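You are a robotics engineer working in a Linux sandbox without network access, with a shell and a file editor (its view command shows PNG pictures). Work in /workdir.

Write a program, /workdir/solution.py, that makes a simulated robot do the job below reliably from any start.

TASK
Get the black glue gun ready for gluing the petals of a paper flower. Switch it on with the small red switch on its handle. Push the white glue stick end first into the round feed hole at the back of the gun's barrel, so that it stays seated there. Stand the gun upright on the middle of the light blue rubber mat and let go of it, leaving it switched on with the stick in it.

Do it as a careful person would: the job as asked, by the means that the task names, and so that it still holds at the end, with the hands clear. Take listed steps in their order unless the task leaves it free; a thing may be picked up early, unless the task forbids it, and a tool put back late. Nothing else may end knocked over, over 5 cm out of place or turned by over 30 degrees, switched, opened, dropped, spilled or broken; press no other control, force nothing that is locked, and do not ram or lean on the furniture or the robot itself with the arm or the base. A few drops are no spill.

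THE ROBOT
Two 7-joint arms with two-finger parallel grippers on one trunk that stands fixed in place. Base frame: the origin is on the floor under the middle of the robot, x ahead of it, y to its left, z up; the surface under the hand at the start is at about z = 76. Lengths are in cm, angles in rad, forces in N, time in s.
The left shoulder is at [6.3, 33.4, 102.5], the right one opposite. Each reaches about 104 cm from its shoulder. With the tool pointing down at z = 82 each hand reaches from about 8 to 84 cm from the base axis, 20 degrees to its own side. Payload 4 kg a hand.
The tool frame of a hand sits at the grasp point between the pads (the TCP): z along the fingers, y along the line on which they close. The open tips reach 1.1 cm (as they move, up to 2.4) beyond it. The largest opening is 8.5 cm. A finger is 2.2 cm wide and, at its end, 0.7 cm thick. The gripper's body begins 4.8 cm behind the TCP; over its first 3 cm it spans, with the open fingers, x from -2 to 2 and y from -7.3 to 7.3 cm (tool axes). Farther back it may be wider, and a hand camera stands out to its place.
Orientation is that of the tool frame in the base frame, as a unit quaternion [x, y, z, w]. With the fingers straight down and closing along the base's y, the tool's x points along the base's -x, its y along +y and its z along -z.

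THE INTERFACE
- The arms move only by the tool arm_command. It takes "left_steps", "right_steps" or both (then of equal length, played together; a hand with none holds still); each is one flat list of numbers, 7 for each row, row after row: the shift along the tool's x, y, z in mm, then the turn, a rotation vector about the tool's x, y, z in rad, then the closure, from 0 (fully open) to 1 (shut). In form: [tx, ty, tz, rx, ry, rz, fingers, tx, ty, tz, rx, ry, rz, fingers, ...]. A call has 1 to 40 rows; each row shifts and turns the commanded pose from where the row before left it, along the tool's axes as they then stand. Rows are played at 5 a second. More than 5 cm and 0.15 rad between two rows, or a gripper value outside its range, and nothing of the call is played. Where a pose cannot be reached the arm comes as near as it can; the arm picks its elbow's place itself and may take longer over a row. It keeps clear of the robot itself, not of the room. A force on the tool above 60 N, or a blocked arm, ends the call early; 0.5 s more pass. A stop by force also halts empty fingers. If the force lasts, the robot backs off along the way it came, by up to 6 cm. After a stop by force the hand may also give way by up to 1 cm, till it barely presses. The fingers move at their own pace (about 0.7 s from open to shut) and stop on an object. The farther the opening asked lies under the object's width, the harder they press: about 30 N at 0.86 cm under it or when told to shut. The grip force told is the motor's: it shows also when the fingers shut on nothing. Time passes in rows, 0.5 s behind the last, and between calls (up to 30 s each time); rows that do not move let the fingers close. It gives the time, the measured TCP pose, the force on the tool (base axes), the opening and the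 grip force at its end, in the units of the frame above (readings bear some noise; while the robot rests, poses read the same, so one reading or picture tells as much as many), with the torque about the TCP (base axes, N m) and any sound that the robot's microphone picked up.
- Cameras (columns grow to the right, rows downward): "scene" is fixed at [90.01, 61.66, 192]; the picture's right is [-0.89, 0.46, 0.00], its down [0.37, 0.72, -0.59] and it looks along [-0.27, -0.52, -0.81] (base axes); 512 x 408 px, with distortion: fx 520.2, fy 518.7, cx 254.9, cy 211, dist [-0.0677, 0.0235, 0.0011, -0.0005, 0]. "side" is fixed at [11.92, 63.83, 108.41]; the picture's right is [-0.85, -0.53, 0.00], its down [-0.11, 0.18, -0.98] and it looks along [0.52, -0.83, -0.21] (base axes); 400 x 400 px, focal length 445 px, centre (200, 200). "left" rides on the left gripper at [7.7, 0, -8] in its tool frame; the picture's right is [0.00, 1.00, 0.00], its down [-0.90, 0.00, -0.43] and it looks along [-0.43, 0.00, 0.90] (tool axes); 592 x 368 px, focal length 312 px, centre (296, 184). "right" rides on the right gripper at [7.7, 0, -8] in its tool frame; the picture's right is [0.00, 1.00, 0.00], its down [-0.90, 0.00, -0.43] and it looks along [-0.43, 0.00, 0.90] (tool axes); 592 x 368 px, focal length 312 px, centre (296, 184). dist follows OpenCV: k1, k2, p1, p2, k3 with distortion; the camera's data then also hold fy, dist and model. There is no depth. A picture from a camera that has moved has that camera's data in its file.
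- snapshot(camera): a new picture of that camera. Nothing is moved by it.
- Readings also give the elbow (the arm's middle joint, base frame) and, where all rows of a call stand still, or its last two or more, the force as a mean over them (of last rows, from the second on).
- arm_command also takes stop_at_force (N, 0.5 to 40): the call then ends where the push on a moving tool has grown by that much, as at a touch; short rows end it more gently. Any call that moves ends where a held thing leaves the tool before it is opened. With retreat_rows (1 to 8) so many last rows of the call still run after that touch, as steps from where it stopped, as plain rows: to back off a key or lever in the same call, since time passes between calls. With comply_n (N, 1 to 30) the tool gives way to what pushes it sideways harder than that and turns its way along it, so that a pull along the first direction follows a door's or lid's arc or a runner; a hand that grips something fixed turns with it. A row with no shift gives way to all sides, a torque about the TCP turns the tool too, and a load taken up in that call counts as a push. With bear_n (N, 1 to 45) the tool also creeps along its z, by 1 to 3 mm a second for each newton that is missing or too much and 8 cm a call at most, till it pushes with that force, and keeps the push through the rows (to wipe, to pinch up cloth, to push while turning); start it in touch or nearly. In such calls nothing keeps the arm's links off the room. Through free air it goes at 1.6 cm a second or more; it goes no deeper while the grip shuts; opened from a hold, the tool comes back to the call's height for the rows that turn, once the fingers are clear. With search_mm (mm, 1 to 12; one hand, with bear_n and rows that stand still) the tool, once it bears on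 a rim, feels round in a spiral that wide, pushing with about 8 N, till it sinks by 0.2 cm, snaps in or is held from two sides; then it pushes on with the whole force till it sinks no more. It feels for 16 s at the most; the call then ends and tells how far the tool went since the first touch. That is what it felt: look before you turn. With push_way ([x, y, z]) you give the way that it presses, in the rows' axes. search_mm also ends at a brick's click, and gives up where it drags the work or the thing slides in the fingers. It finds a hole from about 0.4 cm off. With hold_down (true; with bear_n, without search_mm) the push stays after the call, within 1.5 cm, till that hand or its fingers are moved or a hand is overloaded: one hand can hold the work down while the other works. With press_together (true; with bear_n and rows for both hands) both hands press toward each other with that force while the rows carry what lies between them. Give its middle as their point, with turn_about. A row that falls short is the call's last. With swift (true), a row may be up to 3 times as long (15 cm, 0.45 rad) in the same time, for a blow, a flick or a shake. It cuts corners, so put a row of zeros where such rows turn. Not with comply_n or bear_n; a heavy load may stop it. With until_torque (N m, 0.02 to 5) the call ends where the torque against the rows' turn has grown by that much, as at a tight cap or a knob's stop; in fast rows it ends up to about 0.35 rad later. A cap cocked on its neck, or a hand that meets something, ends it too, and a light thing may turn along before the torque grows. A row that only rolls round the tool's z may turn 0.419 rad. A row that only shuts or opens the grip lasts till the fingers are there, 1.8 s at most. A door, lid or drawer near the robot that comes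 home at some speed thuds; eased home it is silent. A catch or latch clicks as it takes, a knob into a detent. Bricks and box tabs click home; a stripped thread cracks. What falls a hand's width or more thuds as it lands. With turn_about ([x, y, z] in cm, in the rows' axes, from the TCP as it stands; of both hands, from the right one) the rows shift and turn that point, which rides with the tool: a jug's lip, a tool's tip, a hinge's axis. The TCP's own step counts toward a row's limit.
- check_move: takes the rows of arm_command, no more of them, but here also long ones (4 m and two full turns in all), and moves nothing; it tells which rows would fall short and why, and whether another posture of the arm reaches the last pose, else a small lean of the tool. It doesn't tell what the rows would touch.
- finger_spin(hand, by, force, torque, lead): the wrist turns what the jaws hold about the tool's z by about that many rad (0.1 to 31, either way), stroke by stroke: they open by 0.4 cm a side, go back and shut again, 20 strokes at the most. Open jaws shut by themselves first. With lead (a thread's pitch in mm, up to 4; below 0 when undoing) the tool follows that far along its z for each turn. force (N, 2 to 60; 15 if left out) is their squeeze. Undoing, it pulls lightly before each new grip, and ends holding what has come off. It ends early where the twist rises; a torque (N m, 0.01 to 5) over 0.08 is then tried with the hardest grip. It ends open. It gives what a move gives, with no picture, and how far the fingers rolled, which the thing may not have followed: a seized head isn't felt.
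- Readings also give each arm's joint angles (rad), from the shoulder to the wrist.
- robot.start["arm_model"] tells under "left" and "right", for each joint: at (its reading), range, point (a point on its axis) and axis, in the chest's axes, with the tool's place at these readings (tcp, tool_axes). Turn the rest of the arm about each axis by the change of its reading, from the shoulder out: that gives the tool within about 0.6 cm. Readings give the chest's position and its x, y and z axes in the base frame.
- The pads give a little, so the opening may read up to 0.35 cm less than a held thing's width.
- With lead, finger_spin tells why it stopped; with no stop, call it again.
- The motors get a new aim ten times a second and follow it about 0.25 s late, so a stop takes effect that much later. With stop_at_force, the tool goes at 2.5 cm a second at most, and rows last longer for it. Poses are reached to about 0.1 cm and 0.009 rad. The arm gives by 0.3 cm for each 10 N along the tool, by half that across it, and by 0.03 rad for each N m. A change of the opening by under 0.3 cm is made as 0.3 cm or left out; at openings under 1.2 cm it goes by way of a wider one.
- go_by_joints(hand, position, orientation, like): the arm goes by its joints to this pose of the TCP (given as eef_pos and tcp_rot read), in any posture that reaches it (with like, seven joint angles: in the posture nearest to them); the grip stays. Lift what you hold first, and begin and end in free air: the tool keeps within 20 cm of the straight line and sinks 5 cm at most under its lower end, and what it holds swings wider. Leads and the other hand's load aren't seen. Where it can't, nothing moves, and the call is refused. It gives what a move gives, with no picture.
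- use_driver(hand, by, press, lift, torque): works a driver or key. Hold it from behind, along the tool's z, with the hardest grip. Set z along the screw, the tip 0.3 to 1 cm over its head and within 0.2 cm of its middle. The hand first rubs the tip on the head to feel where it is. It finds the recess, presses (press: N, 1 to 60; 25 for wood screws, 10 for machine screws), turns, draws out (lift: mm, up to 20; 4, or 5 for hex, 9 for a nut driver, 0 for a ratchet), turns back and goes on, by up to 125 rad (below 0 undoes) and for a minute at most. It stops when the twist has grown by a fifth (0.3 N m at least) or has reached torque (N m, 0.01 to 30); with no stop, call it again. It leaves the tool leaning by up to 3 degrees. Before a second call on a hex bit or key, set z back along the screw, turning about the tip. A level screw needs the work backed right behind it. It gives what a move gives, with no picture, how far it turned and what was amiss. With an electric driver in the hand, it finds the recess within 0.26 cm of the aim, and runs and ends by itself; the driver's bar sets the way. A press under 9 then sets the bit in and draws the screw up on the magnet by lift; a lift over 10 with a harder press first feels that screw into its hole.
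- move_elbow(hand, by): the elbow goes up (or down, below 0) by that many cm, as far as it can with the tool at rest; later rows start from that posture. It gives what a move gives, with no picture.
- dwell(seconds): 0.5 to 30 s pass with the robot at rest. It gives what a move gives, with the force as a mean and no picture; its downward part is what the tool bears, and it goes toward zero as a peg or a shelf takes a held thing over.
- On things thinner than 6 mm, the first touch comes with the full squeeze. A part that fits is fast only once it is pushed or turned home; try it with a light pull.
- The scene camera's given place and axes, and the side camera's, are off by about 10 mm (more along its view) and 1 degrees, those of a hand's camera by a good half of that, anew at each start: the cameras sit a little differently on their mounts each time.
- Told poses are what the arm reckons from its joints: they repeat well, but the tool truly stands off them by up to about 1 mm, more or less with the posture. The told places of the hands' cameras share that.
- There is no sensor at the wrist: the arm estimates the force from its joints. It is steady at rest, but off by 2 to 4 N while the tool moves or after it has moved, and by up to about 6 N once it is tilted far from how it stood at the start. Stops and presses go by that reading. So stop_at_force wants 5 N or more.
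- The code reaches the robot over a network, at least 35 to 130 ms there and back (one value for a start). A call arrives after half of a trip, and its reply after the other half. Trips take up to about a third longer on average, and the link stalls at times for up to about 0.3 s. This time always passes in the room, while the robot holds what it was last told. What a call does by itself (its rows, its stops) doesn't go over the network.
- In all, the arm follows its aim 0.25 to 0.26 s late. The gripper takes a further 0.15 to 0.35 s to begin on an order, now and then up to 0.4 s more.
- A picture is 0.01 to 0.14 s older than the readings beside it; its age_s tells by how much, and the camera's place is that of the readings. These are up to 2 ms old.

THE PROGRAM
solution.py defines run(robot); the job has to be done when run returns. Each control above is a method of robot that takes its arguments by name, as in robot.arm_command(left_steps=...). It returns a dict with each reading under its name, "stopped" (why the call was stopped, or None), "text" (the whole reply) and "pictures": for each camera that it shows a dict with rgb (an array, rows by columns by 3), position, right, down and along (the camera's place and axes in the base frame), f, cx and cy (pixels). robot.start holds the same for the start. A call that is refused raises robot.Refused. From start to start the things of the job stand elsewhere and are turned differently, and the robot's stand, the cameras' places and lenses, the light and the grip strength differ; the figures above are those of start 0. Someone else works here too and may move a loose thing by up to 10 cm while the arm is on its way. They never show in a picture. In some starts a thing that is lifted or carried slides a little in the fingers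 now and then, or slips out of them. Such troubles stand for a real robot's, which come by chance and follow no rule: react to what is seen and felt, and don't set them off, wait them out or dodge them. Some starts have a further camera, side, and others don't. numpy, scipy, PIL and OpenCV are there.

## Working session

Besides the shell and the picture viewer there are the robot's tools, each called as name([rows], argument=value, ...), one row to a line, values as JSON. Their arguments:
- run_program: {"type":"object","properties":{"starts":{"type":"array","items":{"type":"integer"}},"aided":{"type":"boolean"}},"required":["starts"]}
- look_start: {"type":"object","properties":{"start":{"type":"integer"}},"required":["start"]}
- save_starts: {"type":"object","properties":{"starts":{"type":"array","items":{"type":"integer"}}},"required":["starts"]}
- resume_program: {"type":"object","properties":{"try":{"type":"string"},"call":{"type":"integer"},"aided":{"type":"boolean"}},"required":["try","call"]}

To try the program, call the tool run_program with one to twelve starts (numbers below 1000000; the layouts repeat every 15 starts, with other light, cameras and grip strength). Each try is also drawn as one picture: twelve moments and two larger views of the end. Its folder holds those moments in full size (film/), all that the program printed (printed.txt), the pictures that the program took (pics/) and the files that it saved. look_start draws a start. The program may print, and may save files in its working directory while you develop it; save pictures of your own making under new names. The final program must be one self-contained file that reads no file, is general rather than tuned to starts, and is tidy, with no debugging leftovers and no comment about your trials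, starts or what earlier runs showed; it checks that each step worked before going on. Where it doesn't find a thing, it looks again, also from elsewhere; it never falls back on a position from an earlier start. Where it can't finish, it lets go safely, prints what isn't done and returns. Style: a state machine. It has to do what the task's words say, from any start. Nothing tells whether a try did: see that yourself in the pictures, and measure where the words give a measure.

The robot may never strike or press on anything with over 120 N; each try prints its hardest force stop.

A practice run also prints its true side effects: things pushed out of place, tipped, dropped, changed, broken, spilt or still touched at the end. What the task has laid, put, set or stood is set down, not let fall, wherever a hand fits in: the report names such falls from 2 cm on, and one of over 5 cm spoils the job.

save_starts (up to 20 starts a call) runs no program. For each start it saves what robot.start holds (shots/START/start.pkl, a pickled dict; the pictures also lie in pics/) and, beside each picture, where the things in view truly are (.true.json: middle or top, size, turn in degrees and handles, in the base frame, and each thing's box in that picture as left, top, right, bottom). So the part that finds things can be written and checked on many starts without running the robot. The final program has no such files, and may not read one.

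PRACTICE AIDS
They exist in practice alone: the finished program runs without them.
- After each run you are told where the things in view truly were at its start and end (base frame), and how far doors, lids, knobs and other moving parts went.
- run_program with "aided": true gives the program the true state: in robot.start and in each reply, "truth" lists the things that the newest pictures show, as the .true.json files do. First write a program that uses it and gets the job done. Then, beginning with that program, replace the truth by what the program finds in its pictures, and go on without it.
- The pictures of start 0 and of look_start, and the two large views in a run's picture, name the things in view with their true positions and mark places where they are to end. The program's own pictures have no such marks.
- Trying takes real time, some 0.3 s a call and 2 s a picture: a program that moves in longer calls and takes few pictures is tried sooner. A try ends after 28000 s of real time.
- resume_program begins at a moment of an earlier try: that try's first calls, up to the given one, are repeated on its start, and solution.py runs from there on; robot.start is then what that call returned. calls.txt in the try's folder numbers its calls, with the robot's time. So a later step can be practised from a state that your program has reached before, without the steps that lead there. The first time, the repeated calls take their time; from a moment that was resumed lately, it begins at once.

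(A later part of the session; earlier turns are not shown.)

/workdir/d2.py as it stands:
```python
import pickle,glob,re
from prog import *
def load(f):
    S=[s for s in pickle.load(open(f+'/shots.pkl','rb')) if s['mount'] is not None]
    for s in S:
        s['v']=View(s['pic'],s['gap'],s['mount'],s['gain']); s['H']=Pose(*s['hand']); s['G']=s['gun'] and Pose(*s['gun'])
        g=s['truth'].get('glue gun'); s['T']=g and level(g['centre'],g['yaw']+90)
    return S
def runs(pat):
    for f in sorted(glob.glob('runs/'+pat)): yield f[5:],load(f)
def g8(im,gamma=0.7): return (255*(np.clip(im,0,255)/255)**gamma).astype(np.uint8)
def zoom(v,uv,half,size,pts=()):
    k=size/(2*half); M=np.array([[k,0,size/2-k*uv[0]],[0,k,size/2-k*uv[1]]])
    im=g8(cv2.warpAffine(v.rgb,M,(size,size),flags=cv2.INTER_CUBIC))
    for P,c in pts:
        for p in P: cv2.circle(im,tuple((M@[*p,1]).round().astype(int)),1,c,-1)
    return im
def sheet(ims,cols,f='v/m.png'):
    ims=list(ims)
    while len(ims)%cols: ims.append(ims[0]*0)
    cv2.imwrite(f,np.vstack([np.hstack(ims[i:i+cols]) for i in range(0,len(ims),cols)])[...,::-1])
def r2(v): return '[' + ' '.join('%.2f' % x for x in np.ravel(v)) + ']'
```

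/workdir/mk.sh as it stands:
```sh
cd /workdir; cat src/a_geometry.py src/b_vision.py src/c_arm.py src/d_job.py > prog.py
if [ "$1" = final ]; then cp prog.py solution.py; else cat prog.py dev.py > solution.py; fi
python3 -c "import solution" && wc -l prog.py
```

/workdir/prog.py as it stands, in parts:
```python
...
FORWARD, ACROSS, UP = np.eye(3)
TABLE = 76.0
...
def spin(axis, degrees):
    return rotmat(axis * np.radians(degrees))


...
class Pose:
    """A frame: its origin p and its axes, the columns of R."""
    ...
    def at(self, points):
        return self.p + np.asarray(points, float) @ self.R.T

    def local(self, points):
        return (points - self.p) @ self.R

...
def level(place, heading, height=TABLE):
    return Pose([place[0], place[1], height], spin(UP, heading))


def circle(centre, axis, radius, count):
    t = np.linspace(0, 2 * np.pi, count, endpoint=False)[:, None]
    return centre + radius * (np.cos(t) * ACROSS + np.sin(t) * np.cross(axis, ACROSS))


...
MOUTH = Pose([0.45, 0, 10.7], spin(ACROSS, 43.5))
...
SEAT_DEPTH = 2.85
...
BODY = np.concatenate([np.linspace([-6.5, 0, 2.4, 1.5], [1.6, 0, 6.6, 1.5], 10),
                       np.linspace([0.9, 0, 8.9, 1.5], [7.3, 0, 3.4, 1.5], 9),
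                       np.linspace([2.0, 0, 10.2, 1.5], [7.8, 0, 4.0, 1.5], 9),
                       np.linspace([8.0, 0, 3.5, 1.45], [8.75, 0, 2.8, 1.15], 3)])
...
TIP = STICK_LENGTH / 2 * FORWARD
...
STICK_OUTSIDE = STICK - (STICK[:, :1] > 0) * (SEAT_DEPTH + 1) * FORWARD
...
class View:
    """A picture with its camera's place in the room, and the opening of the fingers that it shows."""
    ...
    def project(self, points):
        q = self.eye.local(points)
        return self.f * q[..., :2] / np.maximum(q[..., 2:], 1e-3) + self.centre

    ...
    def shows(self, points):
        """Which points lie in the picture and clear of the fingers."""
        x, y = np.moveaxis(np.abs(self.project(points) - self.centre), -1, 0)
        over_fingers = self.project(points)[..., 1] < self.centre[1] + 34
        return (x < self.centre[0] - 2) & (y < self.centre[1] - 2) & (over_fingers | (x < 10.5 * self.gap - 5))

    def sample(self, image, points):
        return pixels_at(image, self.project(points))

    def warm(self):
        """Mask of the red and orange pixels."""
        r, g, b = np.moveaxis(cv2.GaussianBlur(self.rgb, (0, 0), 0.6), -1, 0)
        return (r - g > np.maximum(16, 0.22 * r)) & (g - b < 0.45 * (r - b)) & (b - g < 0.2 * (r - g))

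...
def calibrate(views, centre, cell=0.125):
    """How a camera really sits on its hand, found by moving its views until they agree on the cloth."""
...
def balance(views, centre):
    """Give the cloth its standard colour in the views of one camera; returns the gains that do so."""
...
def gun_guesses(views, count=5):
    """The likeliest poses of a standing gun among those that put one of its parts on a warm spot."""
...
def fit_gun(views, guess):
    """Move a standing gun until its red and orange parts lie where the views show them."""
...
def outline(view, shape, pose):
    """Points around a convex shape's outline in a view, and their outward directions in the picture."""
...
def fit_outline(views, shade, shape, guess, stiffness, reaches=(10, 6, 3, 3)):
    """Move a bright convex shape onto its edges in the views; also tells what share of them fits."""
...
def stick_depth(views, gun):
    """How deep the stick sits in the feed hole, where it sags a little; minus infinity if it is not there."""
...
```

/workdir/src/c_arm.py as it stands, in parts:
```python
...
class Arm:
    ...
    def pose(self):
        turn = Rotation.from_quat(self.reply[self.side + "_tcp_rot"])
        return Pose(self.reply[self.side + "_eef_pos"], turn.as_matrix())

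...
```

run_program(starts=[211,212,213,215,216,218,219,223,225,229,234,237])

```text
start 211: the program ran to its end; ended at 345 s after 162 calls; force stops 0; side effects: none; picture: runs/029_start211/film.png
truly, at the start (base frame, cm): hot glue stick middle [75.0, -3.0, 76.5], turned 0.0 degrees; glue gun's feed hole top [92.1, -16.6, 84.8], turned -103.0 degrees; glue gun middle [89.6, -16.0, 82.1], turned -103.0 degrees; silicone drip mat middle [66.7, 18.9, 76.1], turned 154.0 degrees
truly, at the end (base frame, cm): glue gun switch middle [65.7, 14.3, 79.7], turned to 12.0 degrees (shut -12.0, open 12.0); hot glue stick middle [66.5, 17.2, 88.1], turned 12.0 degrees; glue gun's feed hole top [65.8, 21.0, 84.9], turned 11.0 degrees; glue gun middle [66.4, 18.5, 82.2], turned 11.0 degrees; silicone drip mat middle [66.7, 18.9, 76.1], turned 154.0 degrees; bamboo skewer middle [55.0, 45.0, 76.1], turned -90.0 degrees; wire stand middle [65.3, 25.5, 76.7], turned to -0.0 degrees (shut 0.0, open 95.0); glue gun trigger middle [66.2, 20.2, 79.6], turned to -0.0 degrees (shut 0.0, open 18.0)
truly, parts that move: glue gun switch turns from -12 (shut) to 12 (open) degrees: -12 at the start, -12 to 12 on the way, 12 at the end; glue gun trigger turns from 0 (shut) to 18 (open) degrees: -0 at the start, -0 to -0 on the way, -0 at the end; pliers handle turns from 0 (shut) to 24 (open) degrees: 12 at the start, 12 to 12 on the way, 12 at the end; wire stand turns from 0 (shut) to 95 (open) degrees: 0.8 at the start, -0 to 0.8 on the way, -0 at the end
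The glue gun is on, loaded and standing on its mat.

start 212: the program ran to its end; ended at 308 s after 162 calls; force stops 0; side effects: none; picture: runs/029_start212/film.png
truly, at the start (base frame, cm): hot glue stick middle [75.0, 2.0, 76.5], turned 0.0 degrees; glue gun's feed hole top [80.1, -9.8, 84.8], turned -80.0 degrees; glue gun middle [77.5, -10.2, 82.1], turned -80.0 degrees; silicone drip mat middle [71.5, 15.1, 76.1], turned 100.0 degrees
truly, at the end (base frame, cm): glue gun switch middle [74.6, 11.7, 79.8], turned to 12.0 degrees (shut -12.0, open 12.0); hot glue stick middle [73.4, 15.0, 88.1], turned 86.0 degrees; glue gun's feed hole top [69.8, 16.6, 84.9], turned 60.0 degrees; glue gun middle [72.0, 15.2, 82.2], turned 60.0 degrees; silicone drip mat middle [71.5, 15.1, 76.1], turned 100.0 degrees; bamboo skewer middle [55.0, 50.0, 76.1], turned -90.0 degrees
truly, parts that move: glue gun trigger turns from 0 (shut) to 18 (open) degrees: -0 at the start, -0 to -0 on the way, -0 at the end; glue gun switch turns from -12 (shut) to 12 (open) degrees: -12 at the start, -12 to 12 on the way, 12 at the end; wire stand turns from 0 (shut) to 95 (open) degrees: 0.8 at the start, -0 to 0.8 on the way, -0 at the end; pliers handle turns from 0 (shut) to 24 (open) degrees: 12 at the start, 12 to 12 on the way, 12 at the end
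The glue gun is on, loaded and standing on its mat.

start 213: the program ran to its end; ended at 328 s after 161 calls; force stops 0; side effects: none; picture: runs/029_start213/film.png
truly, at the start (base frame, cm): hot glue stick middle [70.0, 2.0, 76.5], turned 0.0 degrees; glue gun's feed hole top [89.0, -7.9, 84.8], turned -98.0 degrees; glue gun middle [86.4, -7.5, 82.1], turned -98.0 degrees; silicone drip mat middle [71.7, 17.6, 76.1], turned 107.0 degrees
truly, at the end (base frame, cm): glue gun switch middle [74.4, 14.0, 79.8], turned to 12.0 degrees (shut -12.0, open 12.0); hot glue stick middle [72.7, 16.9, 88.1], turned 89.0 degrees; glue gun's feed hole top [69.2, 18.5, 84.8], turned 63.0 degrees; glue gun middle [71.5, 17.3, 82.1], turned 63.0 degrees; silicone drip mat middle [71.7, 17.6, 76.1], turned 107.0 degrees; bamboo skewer middle [50.0, 50.0, 76.1], turned -90.0 degrees; crepe petal middle [66.7, 48.2, 76.1], its own corners [[64.1, 47.0, 76.2], [68.1, 46.1, 76.2], [68.7, 49.7, 76.2], [64.6, 50.2, 76.1]], 100% lying open
truly, parts that move: glue gun switch turns from -12 (shut) to 12 (open) degrees: -12 at the start, -12 to 12 on the way, 12 at the end; glue gun trigger turns from 0 (shut) to 18 (open) degrees: -0 at the start, -0 to -0 on the way, -0 at the end; pliers handle turns from 0 (shut) to 24 (open) degrees: 12 at the start, 4.6 to 12 on the way, 4.6 at the end; wire stand turns from 0 (shut) to 95 (open) degrees: 0.8 at the start, 0.2 to 1.4 on the way, 1.4 at the end
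The glue gun is on, loaded and standing on its mat.

start 215: the program ran to its end; ended at 373 s after 192 calls; force stops 0; side effects: none; picture: runs/029_start215/film.png
truly, at the start (base frame, cm): hot glue stick middle [55.0, -13.0, 76.5], turned 0.0 degrees; glue gun's feed hole top [77.3, -24.4, 84.8], turned -131.0 degrees; glue gun middle [75.4, -22.7, 82.1], turned -131.0 degrees; silicone drip mat middle [49.6, 14.9, 76.1], turned 35.0 degrees; bamboo skewer middle [35.0, 35.0, 76.1], turned -90.0 degrees
truly, at the end (base frame, cm): glue gun switch middle [47.6, 10.8, 79.8], turned to 12.0 degrees (shut -12.0, open 12.0); hot glue stick middle [49.4, 13.4, 88.2], turned -4.0 degrees; glue gun's feed hole top [49.6, 17.3, 85.0], turned -4.0 degrees; glue gun middle [49.5, 14.7, 82.2], turned -4.0 degrees; silicone drip mat middle [49.6, 14.9, 76.1], turned 35.0 degrees; bamboo skewer middle [35.0, 35.0, 76.1], turned -90.0 degrees; crepe petal middle [50.4, 46.2, 76.1], its own corners [[49.1, 43.7, 76.2], [52.7, 45.4, 76.2], [51.0, 48.6, 76.2], [47.6, 46.5, 76.2]], 100% lying open; crepe petal middle [52.8, 39.2, 76.2], its own corners [[50.8, 37.2, 76.2], [54.8, 37.8, 76.1], [54.1, 41.2, 76.1], [50.2, 40.3, 76.2]], 100% lying open; crepe petal middle [51.7, 33.2, 76.1], its own corners [[49.1, 32.0, 76.2], [53.1, 31.1, 76.2], [53.7, 34.7, 76.2], [49.6, 35.2, 76.1]], 100% lying open; glue gun cord middle [57.0, -38.1, 76.8]; crepe petal middle [54.2, 52.7, 76.1], its own corners [[51.7, 51.4, 76.2], [55.7, 50.8, 76.2], [56.1, 54.2, 76.2], [52.0, 54.5, 76.1]], 100% lying open; wire stand middle [49.9, 21.6, 76.7], turned to 6.4 degrees (shut 0.0, open 95.0); glue gun trigger middle [49.6, 16.5, 79.6], turned to -0.0 degrees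 (shut 0.0, open 18.0); crepe petal middle [61.3, 45.6, 76.1], its own corners [[59.1, 43.8, 76.2], [63.2, 43.9, 76.2], [62.8, 47.5, 76.2], [58.8, 47.0, 76.1]], 100% lying open; crepe petal middle [62.9, 32.8, 76.2], its own corners [[61.0, 30.7, 76.2], [65.0, 31.5, 76.1], [64.1, 34.9, 76.1], [60.2, 33.7, 76.2]], 100% lying open; crepe petal middle [64.2, 39.4, 76.1], its own corners [[61.5, 38.6, 76.2], [65.3, 37.2, 76.2], [66.4, 40.6, 76.2], [62.4, 41.6, 76.2]], 100% lying open
truly, parts that move: glue gun trigger turns from 0 (shut) to 18 (open) degrees: -0 at the start, -0 to -0 on the way, -0 at the end; pliers handle turns from 0 (shut) to 24 (open) degrees: 12 at the start, 12 to 12 on the way, 12 at the end; wire stand turns from 0 (shut) to 95 (open) degrees: 0.8 at the start, 0.4 to 7.7 on the way, 6.4 at the end; glue gun switch turns from -12 (shut) to 12 (open) degrees: -12 at the start, -12 to 12 on the way, 12 at the end
The glue gun is on, loaded and standing on its mat.

start 216: the program ran to its end; ended at 366 s after 183 calls; force stops 0; side effects: none; picture: runs/029_start216/film.png
truly, at the start (base frame, cm): hot glue stick middle [75.0, -8.0, 76.5], turned 0.0 degrees; glue gun's feed hole top [90.0, -13.2, 84.8], turned 76.0 degrees; glue gun middle [92.5, -13.8, 82.1], turned 76.0 degrees; silicone drip mat middle [70.7, 8.8, 76.1], turned -91.0 degrees
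truly, at the end (base frame, cm): glue gun switch middle [72.6, 4.7, 79.8], turned to 12.0 degrees (shut -12.0, open 12.0); hot glue stick middle [71.7, 7.9, 88.1], turned 26.0 degrees; glue gun's feed hole top [68.7, 10.3, 84.8], turned 48.0 degrees; glue gun middle [70.6, 8.6, 82.1], turned 48.0 degrees; silicone drip mat middle [70.7, 8.8, 76.1], turned -91.0 degrees; bamboo skewer middle [55.0, 40.0, 76.1], turned -90.0 degrees
truly, parts that move: wire stand turns from 0 (shut) to 95 (open) degrees: 0.3 at the start, -0 to 3.3 on the way, 1.1 at the end; glue gun trigger turns from 0 (shut) to 18 (open) degrees: -0 at the start, -0 to -0 on the way, -0 at the end; pliers handle turns from 0 (shut) to 24 (open) degrees: 12 at the start, 12 to 12.3 on the way, 12.3 at the end; glue gun switch turns from -12 (shut) to 12 (open) degrees: -12 at the start, -12 to 12 on the way, 12 at the end
stage: the gun has slid in the fingers
The glue gun is on, loaded and standing on its mat.

start 218: the program ran to its end; ended at 367 s after 179 calls; force stops 0; side effects: none; picture: runs/029_start218/film.png
truly, at the start (base frame, cm): glue gun switch middle [77.6, -13.7, 79.7], turned to -12.0 degrees (shut -12.0, open 12.0); hot glue stick middle [55.0, -3.0, 76.5], turned 0.0 degrees; glue gun's feed hole top [71.0, -12.3, 84.8], turned 91.0 degrees; glue gun middle [73.6, -12.2, 82.1], turned 91.0 degrees; silicone drip mat middle [55.8, 18.4, 76.1], turned -57.0 degrees; wire stand middle [66.6, -12.4, 76.6], turned to 0.9 degrees (shut 0.0, open 95.0); glue gun cord middle [65.7, -35.5, 76.8]; glue gun trigger middle [71.8, -12.3, 79.5], turned to -0.0 degrees (shut 0.0, open 18.0); crepe petal middle [68.7, 18.6, 76.1], its own corners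 [[67.4, 21.1, 76.2], [66.8, 17.1, 76.2], [70.3, 16.7, 76.2], [70.5, 20.8, 76.2]], 100% lying open
truly, at the end (base frame, cm): glue gun switch middle [53.0, 14.9, 79.8], turned to 12.0 degrees (shut -12.0, open 12.0); hot glue stick middle [54.7, 17.3, 88.2], turned -20.0 degrees; glue gun's feed hole top [56.2, 20.9, 85.0], turned -16.0 degrees; glue gun middle [55.6, 18.4, 82.3], turned -16.0 degrees; silicone drip mat middle [55.8, 18.4, 76.1], turned -57.0 degrees; bamboo skewer middle [35.0, 45.0, 76.1], turned -90.0 degrees; crepe petal middle [51.7, 43.2, 76.1], its own corners [[49.1, 42.0, 76.2], [53.1, 41.1, 76.2], [53.7, 44.7, 76.2], [49.6, 45.2, 76.1]], 100% lying open; crepe petal middle [52.8, 49.2, 76.2], its own corners [[50.8, 47.2, 76.2], [54.8, 47.8, 76.1], [54.1, 51.2, 76.1], [50.2, 50.3, 76.2]], 100% lying open; glue gun cord middle [50.6, -26.2, 76.8]; crepe petal middle [50.4, 56.2, 76.1], its own corners [[49.1, 53.7, 76.2], [52.7, 55.4, 76.2], [51.0, 58.6, 76.2], [47.6, 56.5, 76.2]], 100% lying open; glue gun trigger middle [56.2, 20.0, 79.7], turned to -0.0 degrees (shut 0.0, open 18.0); wire stand middle [57.8, 24.9, 76.7], turned to 1.9 degrees (shut 0.0, open 95.0); crepe petal middle [62.9, 42.8, 76.2], its own corners [[61.0, 40.7, 76.2], [65.0, 41.5, 76.1], [64.1, 44.9, 76.1], [60.3, 43.7, 76.2]], 100% lying open; crepe petal middle [64.2, 49.4, 76.1], its own corners [[61.5, 48.6, 76.2], [65.3, 47.2, 76.2], [66.4, 50.6, 76.2], [62.4, 51.6, 76.2]], 100% lying open; crepe petal middle [54.2, 62.7, 76.1], its own corners [[51.7, 61.4, 76.2], [55.7, 60.8, 76.2], [56.1, 64.2, 76.2], [52.0, 64.5, 76.1]], 100% lying open; crepe petal middle [61.3, 55.6, 76.1], its own corners [[59.1, 53.8, 76.2], [63.2, 53.9, 76.2], [62.8, 57.5, 76.2], [58.8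, 57.0, 76.1]], 100% lying open
truly, parts that move: glue gun switch turns from -12 (shut) to 12 (open) degrees: -12 at the start, -12 to 12 on the way, 12 at the end; wire stand turns from 0 (shut) to 95 (open) degrees: 0.9 at the start, 0.8 to 2.3 on the way, 1.9 at the end; glue gun trigger turns from 0 (shut) to 18 (open) degrees: -0 at the start, -0 to -0 on the way, -0 at the end; pliers handle turns from 0 (shut) to 24 (open) degrees: 12 at the start, 12 to 12 on the way, 12 at the end
stage: the gun has slid in the fingers
The glue gun is on, loaded and standing on its mat.

start 219: the program ran to its end; ended at 354 s after 170 calls; force stops 0; side effects: none; picture: runs/029_start219/film.png
truly, at the start (base frame, cm): hot glue stick middle [70.0, 2.0, 76.5], turned 0.0 degrees; glue gun's feed hole top [76.7, -2.9, 84.8], turned -170.0 degrees; glue gun middle [76.2, -0.4, 82.1], turned -170.0 degrees; silicone drip mat middle [73.3, 18.3, 76.1], turned 156.0 degrees; glue gun cord middle [70.4, -22.0, 76.8]; glue gun trigger middle [76.5, -2.1, 79.5], turned to -0.0 degrees (shut 0.0, open 18.0)
truly, at the end (base frame, cm): glue gun switch middle [71.1, 14.0, 79.8], turned to 12.0 degrees (shut -12.0, open 12.0); hot glue stick middle [72.7, 16.9, 88.1], turned 8.0 degrees; glue gun's feed hole top [72.2, 20.7, 84.8], turned 5.0 degrees; glue gun middle [72.4, 18.2, 82.1], turned 5.0 degrees; silicone drip mat middle [73.2, 18.3, 76.1], turned 156.0 degrees; bamboo skewer middle [50.0, 50.0, 76.1], turned -90.0 degrees; crepe petal middle [66.7, 48.2, 76.1], its own corners [[64.1, 47.0, 76.2], [68.1, 46.1, 76.2], [68.7, 49.7, 76.2], [64.6, 50.2, 76.1]], 100% lying open
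truly, parts that move: glue gun trigger turns from 0 (shut) to 18 (open) degrees: -0 at the start, -0 to -0 on the way, -0 at the end; wire stand turns from 0 (shut) to 95 (open) degrees: 0.6 at the start, 0 to 2.1 on the way, 0.3 at the end; pliers handle turns from 0 (shut) to 24 (open) degrees: 12 at the start, 6.5 to 12 on the way, 6.5 at the end; glue gun switch turns from -12 (shut) to 12 (open) degrees: -12 at the start, -12 to 12 on the way, 12 at the end
The glue gun is on, loaded and standing on its mat.

start 223: the program ran to its end; ended at 1604 s after 888 calls; force stops 0; side effects: none; picture: runs/029_start223/film.png
truly, at the start (base frame, cm): hot glue stick middle [70.0, 2.0, 76.5], turned 0.0 degrees; glue gun's feed hole top [72.5, -11.6, 84.8], turned 111.0 degrees; glue gun middle [74.8, -10.7, 82.1], turned 111.0 degrees; silicone drip mat middle [72.3, 23.3, 76.1], turned 112.0 degrees
truly, at the end (base frame, cm): hot glue stick middle [73.3, 22.2, 88.1], turned 94.0 degrees; glue gun's feed hole top [69.7, 23.5, 84.8], turned 67.0 degrees; glue gun middle [72.0, 22.5, 82.1], turned 67.0 degrees; silicone drip mat middle [72.3, 23.3, 76.1], turned 112.0 degrees; bamboo skewer middle [50.0, 50.0, 76.1], turned -90.0 degrees; crepe petal middle [66.7, 48.2, 76.1], its own corners [[64.1, 47.0, 76.2], [68.1, 46.1, 76.2], [68.7, 49.7, 76.2], [64.6, 50.2, 76.1]], 100% lying open; wire stand middle [65.7, 25.2, 76.6], turned to 2.8 degrees (shut 0.0, open 95.0)
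truly, parts that move: glue gun trigger turns from 0 (shut) to 18 (open) degrees: -0 at the start, -0 to -0 on the way, -0 at the end; wire stand turns from 0 (shut) to 95 (open) degrees: 0.7 at the start, 0.6 to 3.4 on the way, 2.8 at the end; pliers handle turns from 0 (shut) to 24 (open) degrees: 12 at the start, 12 to 12 on the way, 12 at the end; glue gun switch turns from -12 (shut) to 12 (open) degrees: -12 at the start, -12 to 12 on the way, 12 at the end
stage: no hand can carry the gun there
stage: no hand can carry the gun there
stage: no hand can carry the gun there
stage: no hand can carry the gun there
stage: no hand can carry the gun there
stage: no hand can carry the gun there
stage: no hand can carry the gun there
stage: no hand can carry the gun there
stage: no hand can carry the gun there
Not done: seating the stick, standing the gun on the mat

start 225: the program ran to its end; ended at 414 s after 184 calls; force stops 0; side effects: none; picture: runs/029_start225/film.png
truly, at the start (base frame, cm): hot glue stick middle [60.0, -8.0, 76.5], turned 0.0 degrees; glue gun's feed hole top [83.4, -14.6, 84.8], turned -64.0 degrees; glue gun middle [81.1, -15.7, 82.1], turned -64.0 degrees; silicone drip mat middle [56.3, 19.8, 76.1], turned 65.0 degrees
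truly, at the end (base frame, cm): glue gun switch middle [56.5, 15.4, 79.8], turned to 12.0 degrees (shut -12.0, open 12.0); hot glue stick middle [57.5, 18.8, 88.1], turned 49.0 degrees; glue gun's feed hole top [55.6, 22.2, 84.9], turned 23.0 degrees; glue gun middle [56.5, 19.8, 82.2], turned 23.0 degrees; silicone drip mat middle [56.3, 19.8, 76.1], turned 65.0 degrees; bamboo skewer middle [40.0, 40.0, 76.1], turned -90.0 degrees; crepe petal middle [56.7, 38.2, 76.1], its own corners [[54.1, 37.1, 76.2], [58.1, 36.1, 76.2], [58.7, 39.7, 76.2], [54.6, 40.2, 76.1]], 100% lying open; crepe petal middle [57.8, 44.2, 76.2], its own corners [[55.8, 42.2, 76.2], [59.8, 42.8, 76.1], [59.1, 46.2, 76.1], [55.2, 45.3, 76.2]], 100% lying open; wire stand middle [53.6, 25.9, 76.7], turned to 10.9 degrees (shut 0.0, open 95.0); crepe petal middle [55.4, 51.2, 76.1], its own corners [[54.1, 48.7, 76.2], [57.7, 50.4, 76.2], [56.0, 53.6, 76.2], [52.6, 51.5, 76.2]], 100% lying open; glue gun trigger middle [55.7, 21.3, 79.6], turned to -0.0 degrees (shut 0.0, open 18.0); glue gun cord middle [63.4, -33.0, 76.8]; crepe petal middle [59.2, 57.7, 76.1], its own corners [[56.7, 56.4, 76.2], [60.7, 55.8, 76.2], [61.1, 59.3, 76.2], [57.0, 59.5, 76.1]], 100% lying open; crepe petal middle [67.9, 37.8, 76.2], its own corners [[66.0, 35.7, 76.2], [70.0, 36.5, 76.1], [69.1, 39.9, 76.1], [65.2, 38.7, 76.2]], 100% lying open; crepe petal middle [66.3, 50.6, 76.1], its own corners [[64.1, 48.8, 76.2], [68.1, 49.0, 76.2], [67.8, 52.5, 76.2], [63.8, 52.0, 76.1]], 100% lying open; crepe petal middle [69.2, 44.4, 76.1], its own corners [[66.5, 43.6, 76.2], [70.3, 42.2, 76.2], [71.4, 45.6, 76.2], [67.4, 46.6, 76.2]], 100% lying open
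truly, parts that move: glue gun switch turns from -12 (shut) to 12 (open) degrees: -12 at the start, -12 to 12 on the way, 12 at the end; glue gun trigger turns from 0 (shut) to 18 (open) degrees: -0 at the start, -0 to -0 on the way, -0 at the end; wire stand turns from 0 (shut) to 95 (open) degrees: 0.7 at the start, 0.1 to 10.9 on the way, 10.9 at the end; pliers handle turns from 0 (shut) to 24 (open) degrees: 12 at the start, 12 to 12 on the way, 12 at the end
stage: the gun has slid in the fingers
The glue gun is on, loaded and standing on its mat.

start 229: the program ran to its end; ended at 326 s after 159 calls; force stops 0; side effects: none; picture: runs/029_start229/film.png
truly, at the start (base frame, cm): glue gun switch middle [60.0, -11.9, 79.7], turned to -12.0 degrees (shut -12.0, open 12.0); hot glue stick middle [60.0, 2.0, 76.5], turned 0.0 degrees; glue gun's feed hole top [66.8, -12.5, 84.8], turned -82.0 degrees; glue gun middle [64.2, -12.9, 82.1], turned -82.0 degrees; silicone drip mat middle [61.2, 17.2, 76.1], turned -29.0 degrees; glue gun cord middle [60.1, -36.0, 76.8]; glue gun trigger middle [66.0, -12.7, 79.5], turned to -0.0 degrees (shut 0.0, open 18.0)
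truly, at the end (base frame, cm): glue gun switch middle [59.3, 12.7, 79.7], turned to 12.0 degrees (shut -12.0, open 12.0); hot glue stick middle [60.5, 15.5, 88.1], turned 7.0 degrees; glue gun's feed hole top [60.1, 19.4, 84.9], turned 4.0 degrees; glue gun middle [60.4, 16.8, 82.2], turned 4.0 degrees; silicone drip mat middle [61.2, 17.2, 76.1], turned -30.0 degrees; bamboo skewer middle [40.0, 50.0, 76.1], turned -90.0 degrees; wire stand middle [60.2, 23.9, 76.7], turned to 0.3 degrees (shut 0.0, open 95.0); glue gun trigger middle [60.4, 18.6, 79.6], turned to -0.0 degrees (shut 0.0, open 18.0); glue gun cord middle [67.4, -30.3, 76.8]; crepe petal middle [67.9, 47.8, 76.2], its own corners [[66.0, 45.7, 76.2], [70.0, 46.5, 76.1], [69.1, 49.9, 76.1], [65.2, 48.7, 76.2]], 100% lying open
truly, parts that move: glue gun switch turns from -12 (shut) to 12 (open) degrees: -12 at the start, -12 to 12 on the way, 12 at the end; glue gun trigger turns from 0 (shut) to 18 (open) degrees: -0 at the start, -0 to -0 on the way, -0 at the end; wire stand turns from 0 (shut) to 95 (open) degrees: 0.8 at the start, -0 to 0.9 on the way, 0.3 at the end; pliers handle turns from 0 (shut) to 24 (open) degrees: 12 at the start, 7.6 to 12 on the way, 7.6 at the end
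The glue gun is on, loaded and standing on its mat.

start 234: the program ran to its end; ended at 379 s after 189 calls; force stops 0; side effects: none; picture: runs/029_start234/film.png
truly, at the start (base frame, cm): hot glue stick middle [70.0, 2.0, 76.5], turned 0.0 degrees; glue gun's feed hole top [76.7, -2.9, 84.8], turned -170.0 degrees; glue gun middle [76.2, -0.4, 82.1], turned -170.0 degrees; silicone drip mat middle [73.3, 18.3, 76.1], turned 156.0 degrees; bamboo skewer middle [50.0, 50.0, 76.1], turned -90.0 degrees; crepe petal middle [66.7, 48.2, 76.1], its own corners [[64.1, 47.0, 76.2], [68.1, 46.1, 76.2], [68.7, 49.7, 76.2], [64.6, 50.2, 76.1]], 100% lying open
truly, at the end (base frame, cm): glue gun switch middle [71.6, 14.0, 79.8], turned to 12.0 degrees (shut -12.0, open 12.0); hot glue stick middle [72.8, 17.0, 88.2], turned -2.0 degrees; glue gun's feed hole top [72.3, 20.8, 84.8], turned 8.0 degrees; glue gun middle [72.7, 18.2, 82.1], turned 8.0 degrees; silicone drip mat middle [73.3, 18.3, 76.1], turned 156.0 degrees; bamboo skewer middle [50.0, 50.0, 76.1], turned -90.0 degrees; crepe petal middle [66.7, 48.2, 76.1], its own corners [[64.1, 47.0, 76.2], [68.1, 46.1, 76.2], [68.7, 49.7, 76.2], [64.6, 50.2, 76.1]], 100% lying open
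truly, parts that move: glue gun trigger turns from 0 (shut) to 18 (open) degrees: -0 at the start, -0 to 0.8 on the way, -0 at the end; wire stand turns from 0 (shut) to 95 (open) degrees: 0.6 at the start, 0.5 to 2.5 on the way, 2.5 at the end; pliers handle turns from 0 (shut) to 24 (open) degrees: 12 at the start, 6.1 to 12 on the way, 6.1 at the end; glue gun switch turns from -12 (shut) to 12 (open) degrees: -12 at the start, -12 to 12 on the way, 12 at the end
stage: the gun has slid in the fingers
The glue gun is on, loaded and standing on its mat.

start 237: the program ran to its end; ended at 330 s after 159 calls; force stops 0; side effects: none; picture: runs/029_start237/film.png
truly, at the start (base frame, cm): glue gun switch middle [75.6, -18.6, 79.7], turned to -12.0 degrees (shut -12.0, open 12.0); hot glue stick middle [70.0, -8.0, 76.5], turned 0.0 degrees; glue gun's feed hole top [82.3, -18.8, 84.8], turned -77.0 degrees; glue gun middle [79.8, -19.3, 82.1], turned -77.0 degrees; silicone drip mat middle [67.6, 20.7, 76.1], turned 157.0 degrees; bamboo skewer middle [50.0, 40.0, 76.1], turned -90.0 degrees
truly, at the end (base frame, cm): glue gun switch middle [67.0, 16.2, 79.7], turned to 12.0 degrees (shut -12.0, open 12.0); hot glue stick middle [67.1, 19.1, 88.1], turned 14.0 degrees; glue gun's feed hole top [66.3, 22.9, 84.9], turned 18.0 degrees; glue gun middle [67.2, 20.5, 82.2], turned 18.0 degrees; silicone drip mat middle [67.6, 20.7, 76.1], turned 157.0 degrees; bamboo skewer middle [50.0, 40.0, 76.1], turned -90.0 degrees; crepe petal middle [66.7, 38.2, 76.1], its own corners [[64.1, 37.0, 76.2], [68.1, 36.1, 76.2], [68.7, 39.7, 76.2], [64.6, 40.2, 76.1]], 100% lying open; crepe petal middle [65.4, 51.2, 76.1], its own corners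 [[64.1, 48.7, 76.2], [67.7, 50.4, 76.2], [66.0, 53.6, 76.2], [62.6, 51.5, 76.2]], 100% lying open; wire stand middle [65.3, 27.3, 76.7], turned to -0.0 degrees (shut 0.0, open 95.0); crepe petal middle [67.8, 44.2, 76.2], its own corners [[65.8, 42.2, 76.2], [69.8, 42.8, 76.1], [69.1, 46.2, 76.1], [65.2, 45.3, 76.2]], 100% lying open; glue gun trigger middle [66.8, 22.2, 79.6], turned to -0.0 degrees (shut 0.0, open 18.0)
truly, parts that move: glue gun switch turns from -12 (shut) to 12 (open) degrees: -12 at the start, -12 to 12 on the way, 12 at the end; glue gun trigger turns from 0 (shut) to 18 (open) degrees: -0 at the start, -0 to -0 on the way, -0 at the end; pliers handle turns from 0 (shut) to 24 (open) degrees: 12 at the start, 12 to 12 on the way, 12 at the end; wire stand turns from 0 (shut) to 95 (open) degrees: 0.8 at the start, 0 to 1.7 on the way, -0 at the end
The glue gun is on, loaded and standing on its mat.
```

```bash
cd /workdir
ls runs/029_start223/pics | grep png | sed -n '1,75p' | tr '\n' ' '; sed -n '140,175p' runs/029_start223/calls.txt | tr '\n' ';'; sh mk.sh
```

```text
000_left.png 000_right.png 000_scene.png 000_side.png 003_left.png 006_left.png 011_left.png 013_left.png 016_left.png 018_left.png 022_right.png 024_right.png 027_right.png 029_right.png 034_right.png 036_right.png 039_right.png 041_right.png 046_right.png 049_right.png 054_right.png 059_right.png 065_left.png 087_right.png 089_right.png 091_right.png 095_right.png 103_right.png 105_right.png 107_right.png 109_right.png 116_right.png 122_right.png 125_left.png 131_right.png 133_right.png 135_right.png 144_right.png 146_right.png 148_right.png 157_right.png 168_left.png 173_left.png 175_left.png 177_left.png 181_left.png 197_left.png 200_left.png 202_left.png 204_left.png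 206_left.png 208_left.png 210_scene.png 214_right.png 217_right.png 221_right.png 225_right.png 229_right.png 232_right.png 235_left.png 237_left.png 239_left.png 244_right.png 249_right.png 254_right.png 258_right.png 260_right.png 265_right.png 268_left.png 270_left.png 272_left.png 276_left.png 279_left.png 281_left.png 283_left.png 140 248.8 s arm_command;141 257.3 s go_by_joints;142 258.7 s arm_command;143 258.8 s snapshot;144 260.7 s arm_command;145 260.8 s snapshot;146 265.9 s arm_command;147 266.0 s snapshot;148 268.9 s arm_command;149 273.1 s arm_command;150 273.2 s snapshot;151 277.8 s arm_command;152 279.9 s arm_command;153 280.9 s arm_command;154 282.3 s arm_command;155 283.7 s arm_command;156 285.1 s arm_command;157 286.5 s arm_command;158 287.9 s arm_command;159 289.4 s arm_command;160 292.4 s arm_command;161 293.9 s arm_command;162 295.1 s arm_command;163 296.3 s arm_command;164 302.1 s arm_command;165 302.2 s snapshot;166 304.1 s arm_command;167 304.1 s snapshot;168 306.1 s arm_command;169 306.2 s snapshot;170 309.9 s arm_command;171 310.0 s snapshot;172 311.8 s arm_command;173 311.9 s snapshot;174 313.6 s arm_command;175 313.8 s snapshot;1230 prog.py
```

View /workdir/runs/029_start223/film.png

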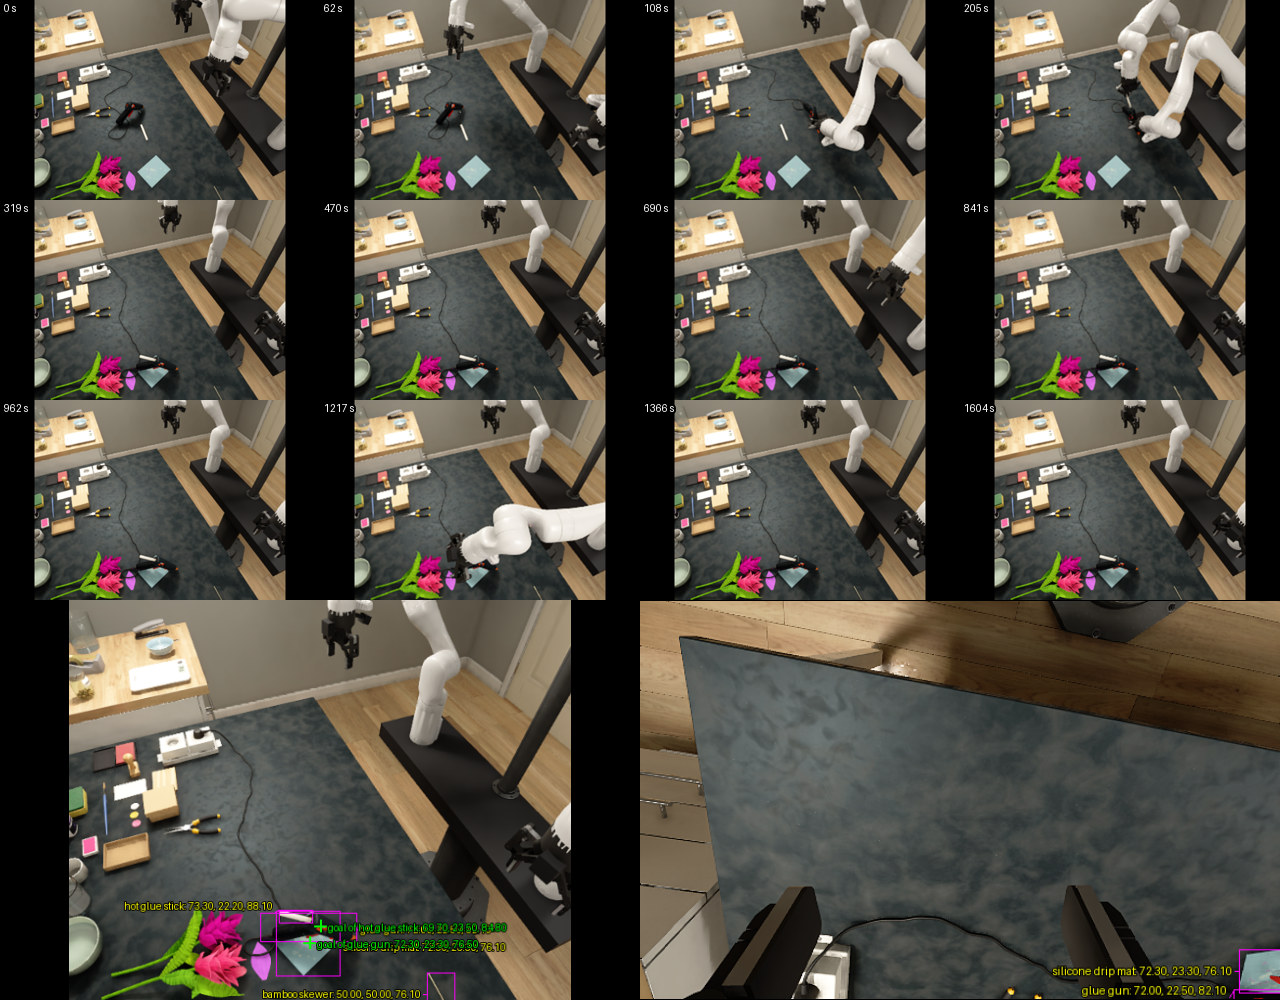

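```bash
cd /workdir && cat > d3.py <<'E'
from d2 import *
import json
def pic(run,name):
    j=json.load(open(f'runs/{run}/pics/{name}.json')); j['rgb']=cv2.imread(f'runs/{run}/pics/{name}.png')[...,::-1].copy(); return j
def names(run,cam): return sorted(f.split('/')[-1][:-4] for f in glob.glob(f'runs/{run}/pics/*_{cam}.png'))[1:]
def cal(run,cam='left'):
    aim=np.array([60,18 if cam=='left' else -18,TABLE]); V=[View(pic(run,n),8.5) for n in names(run,cam)[:6]]
    return calibrate(V,aim),balance(V,aim)
E
cat > t8.py <<'E'
from d3 import *
run='029_start223'; m,g=cal(run); print(m,g)
ims=[]
for grp,G in ((('173','175','177'),level((54,0),90)),(('197','200','202'),level((72,22.5),157)),(('204','206','208'),level((72,22.5),157)),(('279','281','283'),level((72,22.5),157))):
    V=[View(pic(run,n+'_left'),8.5,m,g) for n in grp]
    fit=max([fit_gun(V,q) for q in [G]+gun_guesses(V,2)],key=lambda f:f.found-f.missing); gun=fit.pose
    print(grp,r2(gun.p),gun.heading,fit[1:],stick_depth(V,gun))
    for depth in (SEAT_DEPTH,2.0,1.2):
        guess=gun @ MOUTH @ Pose(0.5 * depth * FORWARD, spin(ACROSS, -20 / depth)) @ Pose(0.5 * depth * FORWARD - TIP)
        s,sh=fit_outline(V, View.whiteness, STICK_OUTSIDE, guess, [0.2, 1, 1, 100, 3, 3]); print('  ',depth,'%.2f'%sh,r2((gun@MOUTH).local(s.at(TIP))))
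        if depth==SEAT_DEPTH: s0,g0=s,guess
    for v in V: ims.append(zoom(v,v.project(gun.at([-1,0,11])),90,400,[(outline(v,STICK_OUTSIDE,g0)[1],(255,0,0)),(outline(v,STICK_OUTSIDE,s0)[1],(0,255,0))]))
sheet(ims,3)
E
python3 t8.py
```

```text
[ 0.21604572 -0.46185827  0.59762281  0.00298068 -0.00597292  0.00187517] [0.90741307 0.96043656 1.09904001]
('173', '175', '177') [53.80 -0.16 76.24] 92.67227400655466 (9, 1, 5) 2.6148191871686772
   2.85 0.51 [2.59 0.98 0.54]
   2.0 0.54 [2.61 -0.71 -0.46]
   1.2 0.32 [1.59 -0.45 -0.50]
('197', '200', '202') [96.62 17.52 75.76] 132.14299626542888 (10, 0, 4) -inf
   2.85 0.27 [2.92 0.46 0.56]
   2.0 0.15 [0.18 1.26 -0.75]
   1.2 0.29 [-0.87 -0.84 0.81]
('204', '206', '208') [94.78 17.58 76.42] 111.2784623946448 (9, 3, 4) -inf
   2.85 0.10 [2.51 -0.81 -1.19]
   2.0 0.18 [1.47 1.14 0.92]
   1.2 0.18 [1.71 1.58 1.12]
('279', '281', '283') [88.51 22.90 75.92] -85.67496716756588 (10, 3, 4) -inf
   2.85 0.22 [2.15 -0.62 0.15]
   2.0 0.21 [2.16 -1.33 0.13]
   1.2 0.19 [0.55 0.80 -0.49]
```

```bash
cd /workdir && cat > t8.py <<'E'
from d3 import *
run='029_start223'; m,g=cal(run); print(m,g)
ims=[]
for grp,G in ((('197','200','202'),level((72,22.5),157)),(('204','206','208'),level((72,22.5),157))):
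    V=[View(pic(run,n+'_left'),8.5,m,g) for n in grp]
    fits=[fit_gun(V,q) for q in [G]+gun_guesses(V,2)]
    for f in fits: print(r2(f.pose.p),round(f.pose.heading),f[1:],stick_depth(V,f.pose))
    for v in V:
        im=g8(v.rgb).copy(); im[v.warm()]=(255,255,0)
        for f,c in zip(fits,((0,255,0),(0,255,255),(255,255,255))):
            for p in v.project(f.pose.at(BODY[:,:3])): cv2.circle(im,tuple(p.round().astype(int)),2,c,-1)
        ims.append(im)
sheet(ims,3)
E
python3 t8.py
```

```text
[ 0.21604572 -0.46185827  0.59762281  0.00298068 -0.00597292  0.00187517] [0.90741307 0.96043656 1.09904001]
[71.91 22.54 76.01] 157 (8, 2, 4) 2.609516743374982
[71.91 22.55 76.01] 157 (9, 1, 4) 2.6085877795593304
[96.62 17.52 75.76] 132 (10, 0, 4) -inf
[72.00 22.50 76.00] 157 (0, 0, 0) -inf
[94.78 17.58 76.42] 111 (9, 3, 4) -inf
[88.41 16.92 75.69] -47 (6, 5, 4) -inf
```

View /workdir/v/m.png

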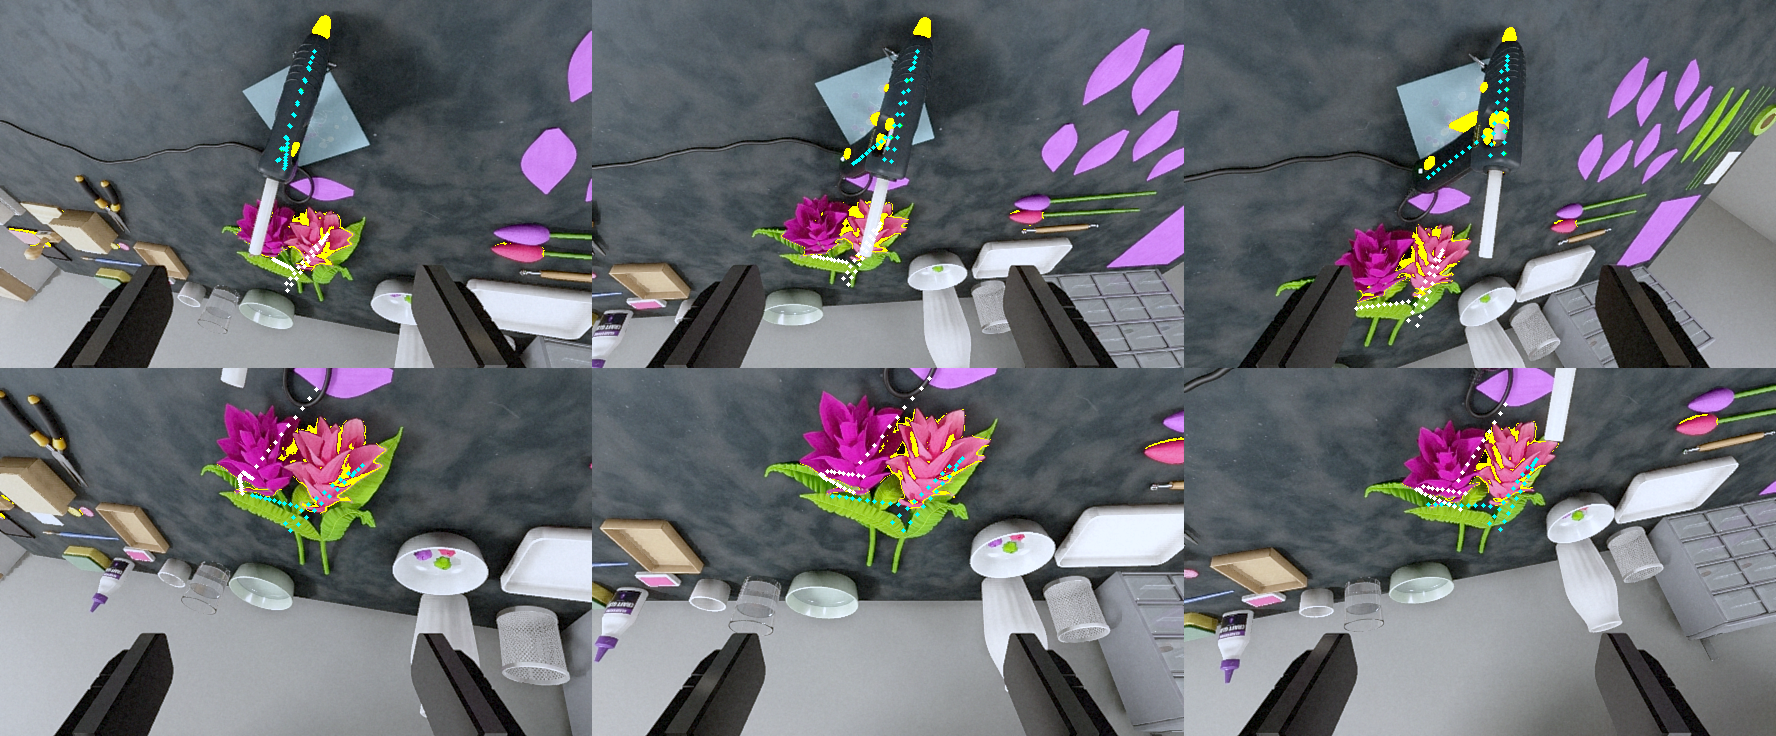

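```bash
cd /workdir && cat > t9.py <<'E'
from d3 import *
import sys
out=[]
def stats(V,gun):
    P=gun.at(BODY[:,:3]); C=np.concatenate([v.sample(v.rgb,P[None])[0][v.shows(P)] for v in V]+[np.zeros((0,3))])
    if not len(C): return 0,0,0
    return ((C.max(1)<130)&(np.ptp(C,axis=1)<40)).mean(),(np.ptp(C,axis=1)<40).mean(),len(C)
fs=sorted(glob.glob('runs/018*')+glob.glob('runs/02[3-7]*'))[int(sys.argv[1])::2]
for f in fs:
    S=load(f); i=0; groups=[]
    while i+2<len(S):
        s=S[i]
        if s['state'] in('inspect','search') and all(S[i+k]['state']==s['state'] and S[i+k]['cam']==s['cam'] for k in (1,2)): groups.append(S[i:i+3]); i+=3
        else: i+=1
    for G in groups[:12]:
        V=[s['v'] for s in G]; prior=G[0]['G']
        for k,q in enumerate(([prior] if prior else [])+gun_guesses(V,3)):
            fit=fit_gun(V,q); out.append((f[5:],G[0]['state'],G[0]['call'],bool(prior) and k==0,fit.pose.p,fit.pose.heading,*fit[1:4],*stats(V,fit.pose)))
pickle.dump(out,open('fits%s.pkl'%sys.argv[1],'wb'))
E
(OMP_NUM_THREADS=1 OPENBLAS_NUM_THREADS=1 timeout 560 python3 t9.py 0 & OMP_NUM_THREADS=1 OPENBLAS_NUM_THREADS=1 timeout 560 python3 t9.py 1; wait); ls -la fits*.pkl
```

```text
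-rw-r--r-- 1 agent agent 102229 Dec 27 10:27 fits1.pkl
```

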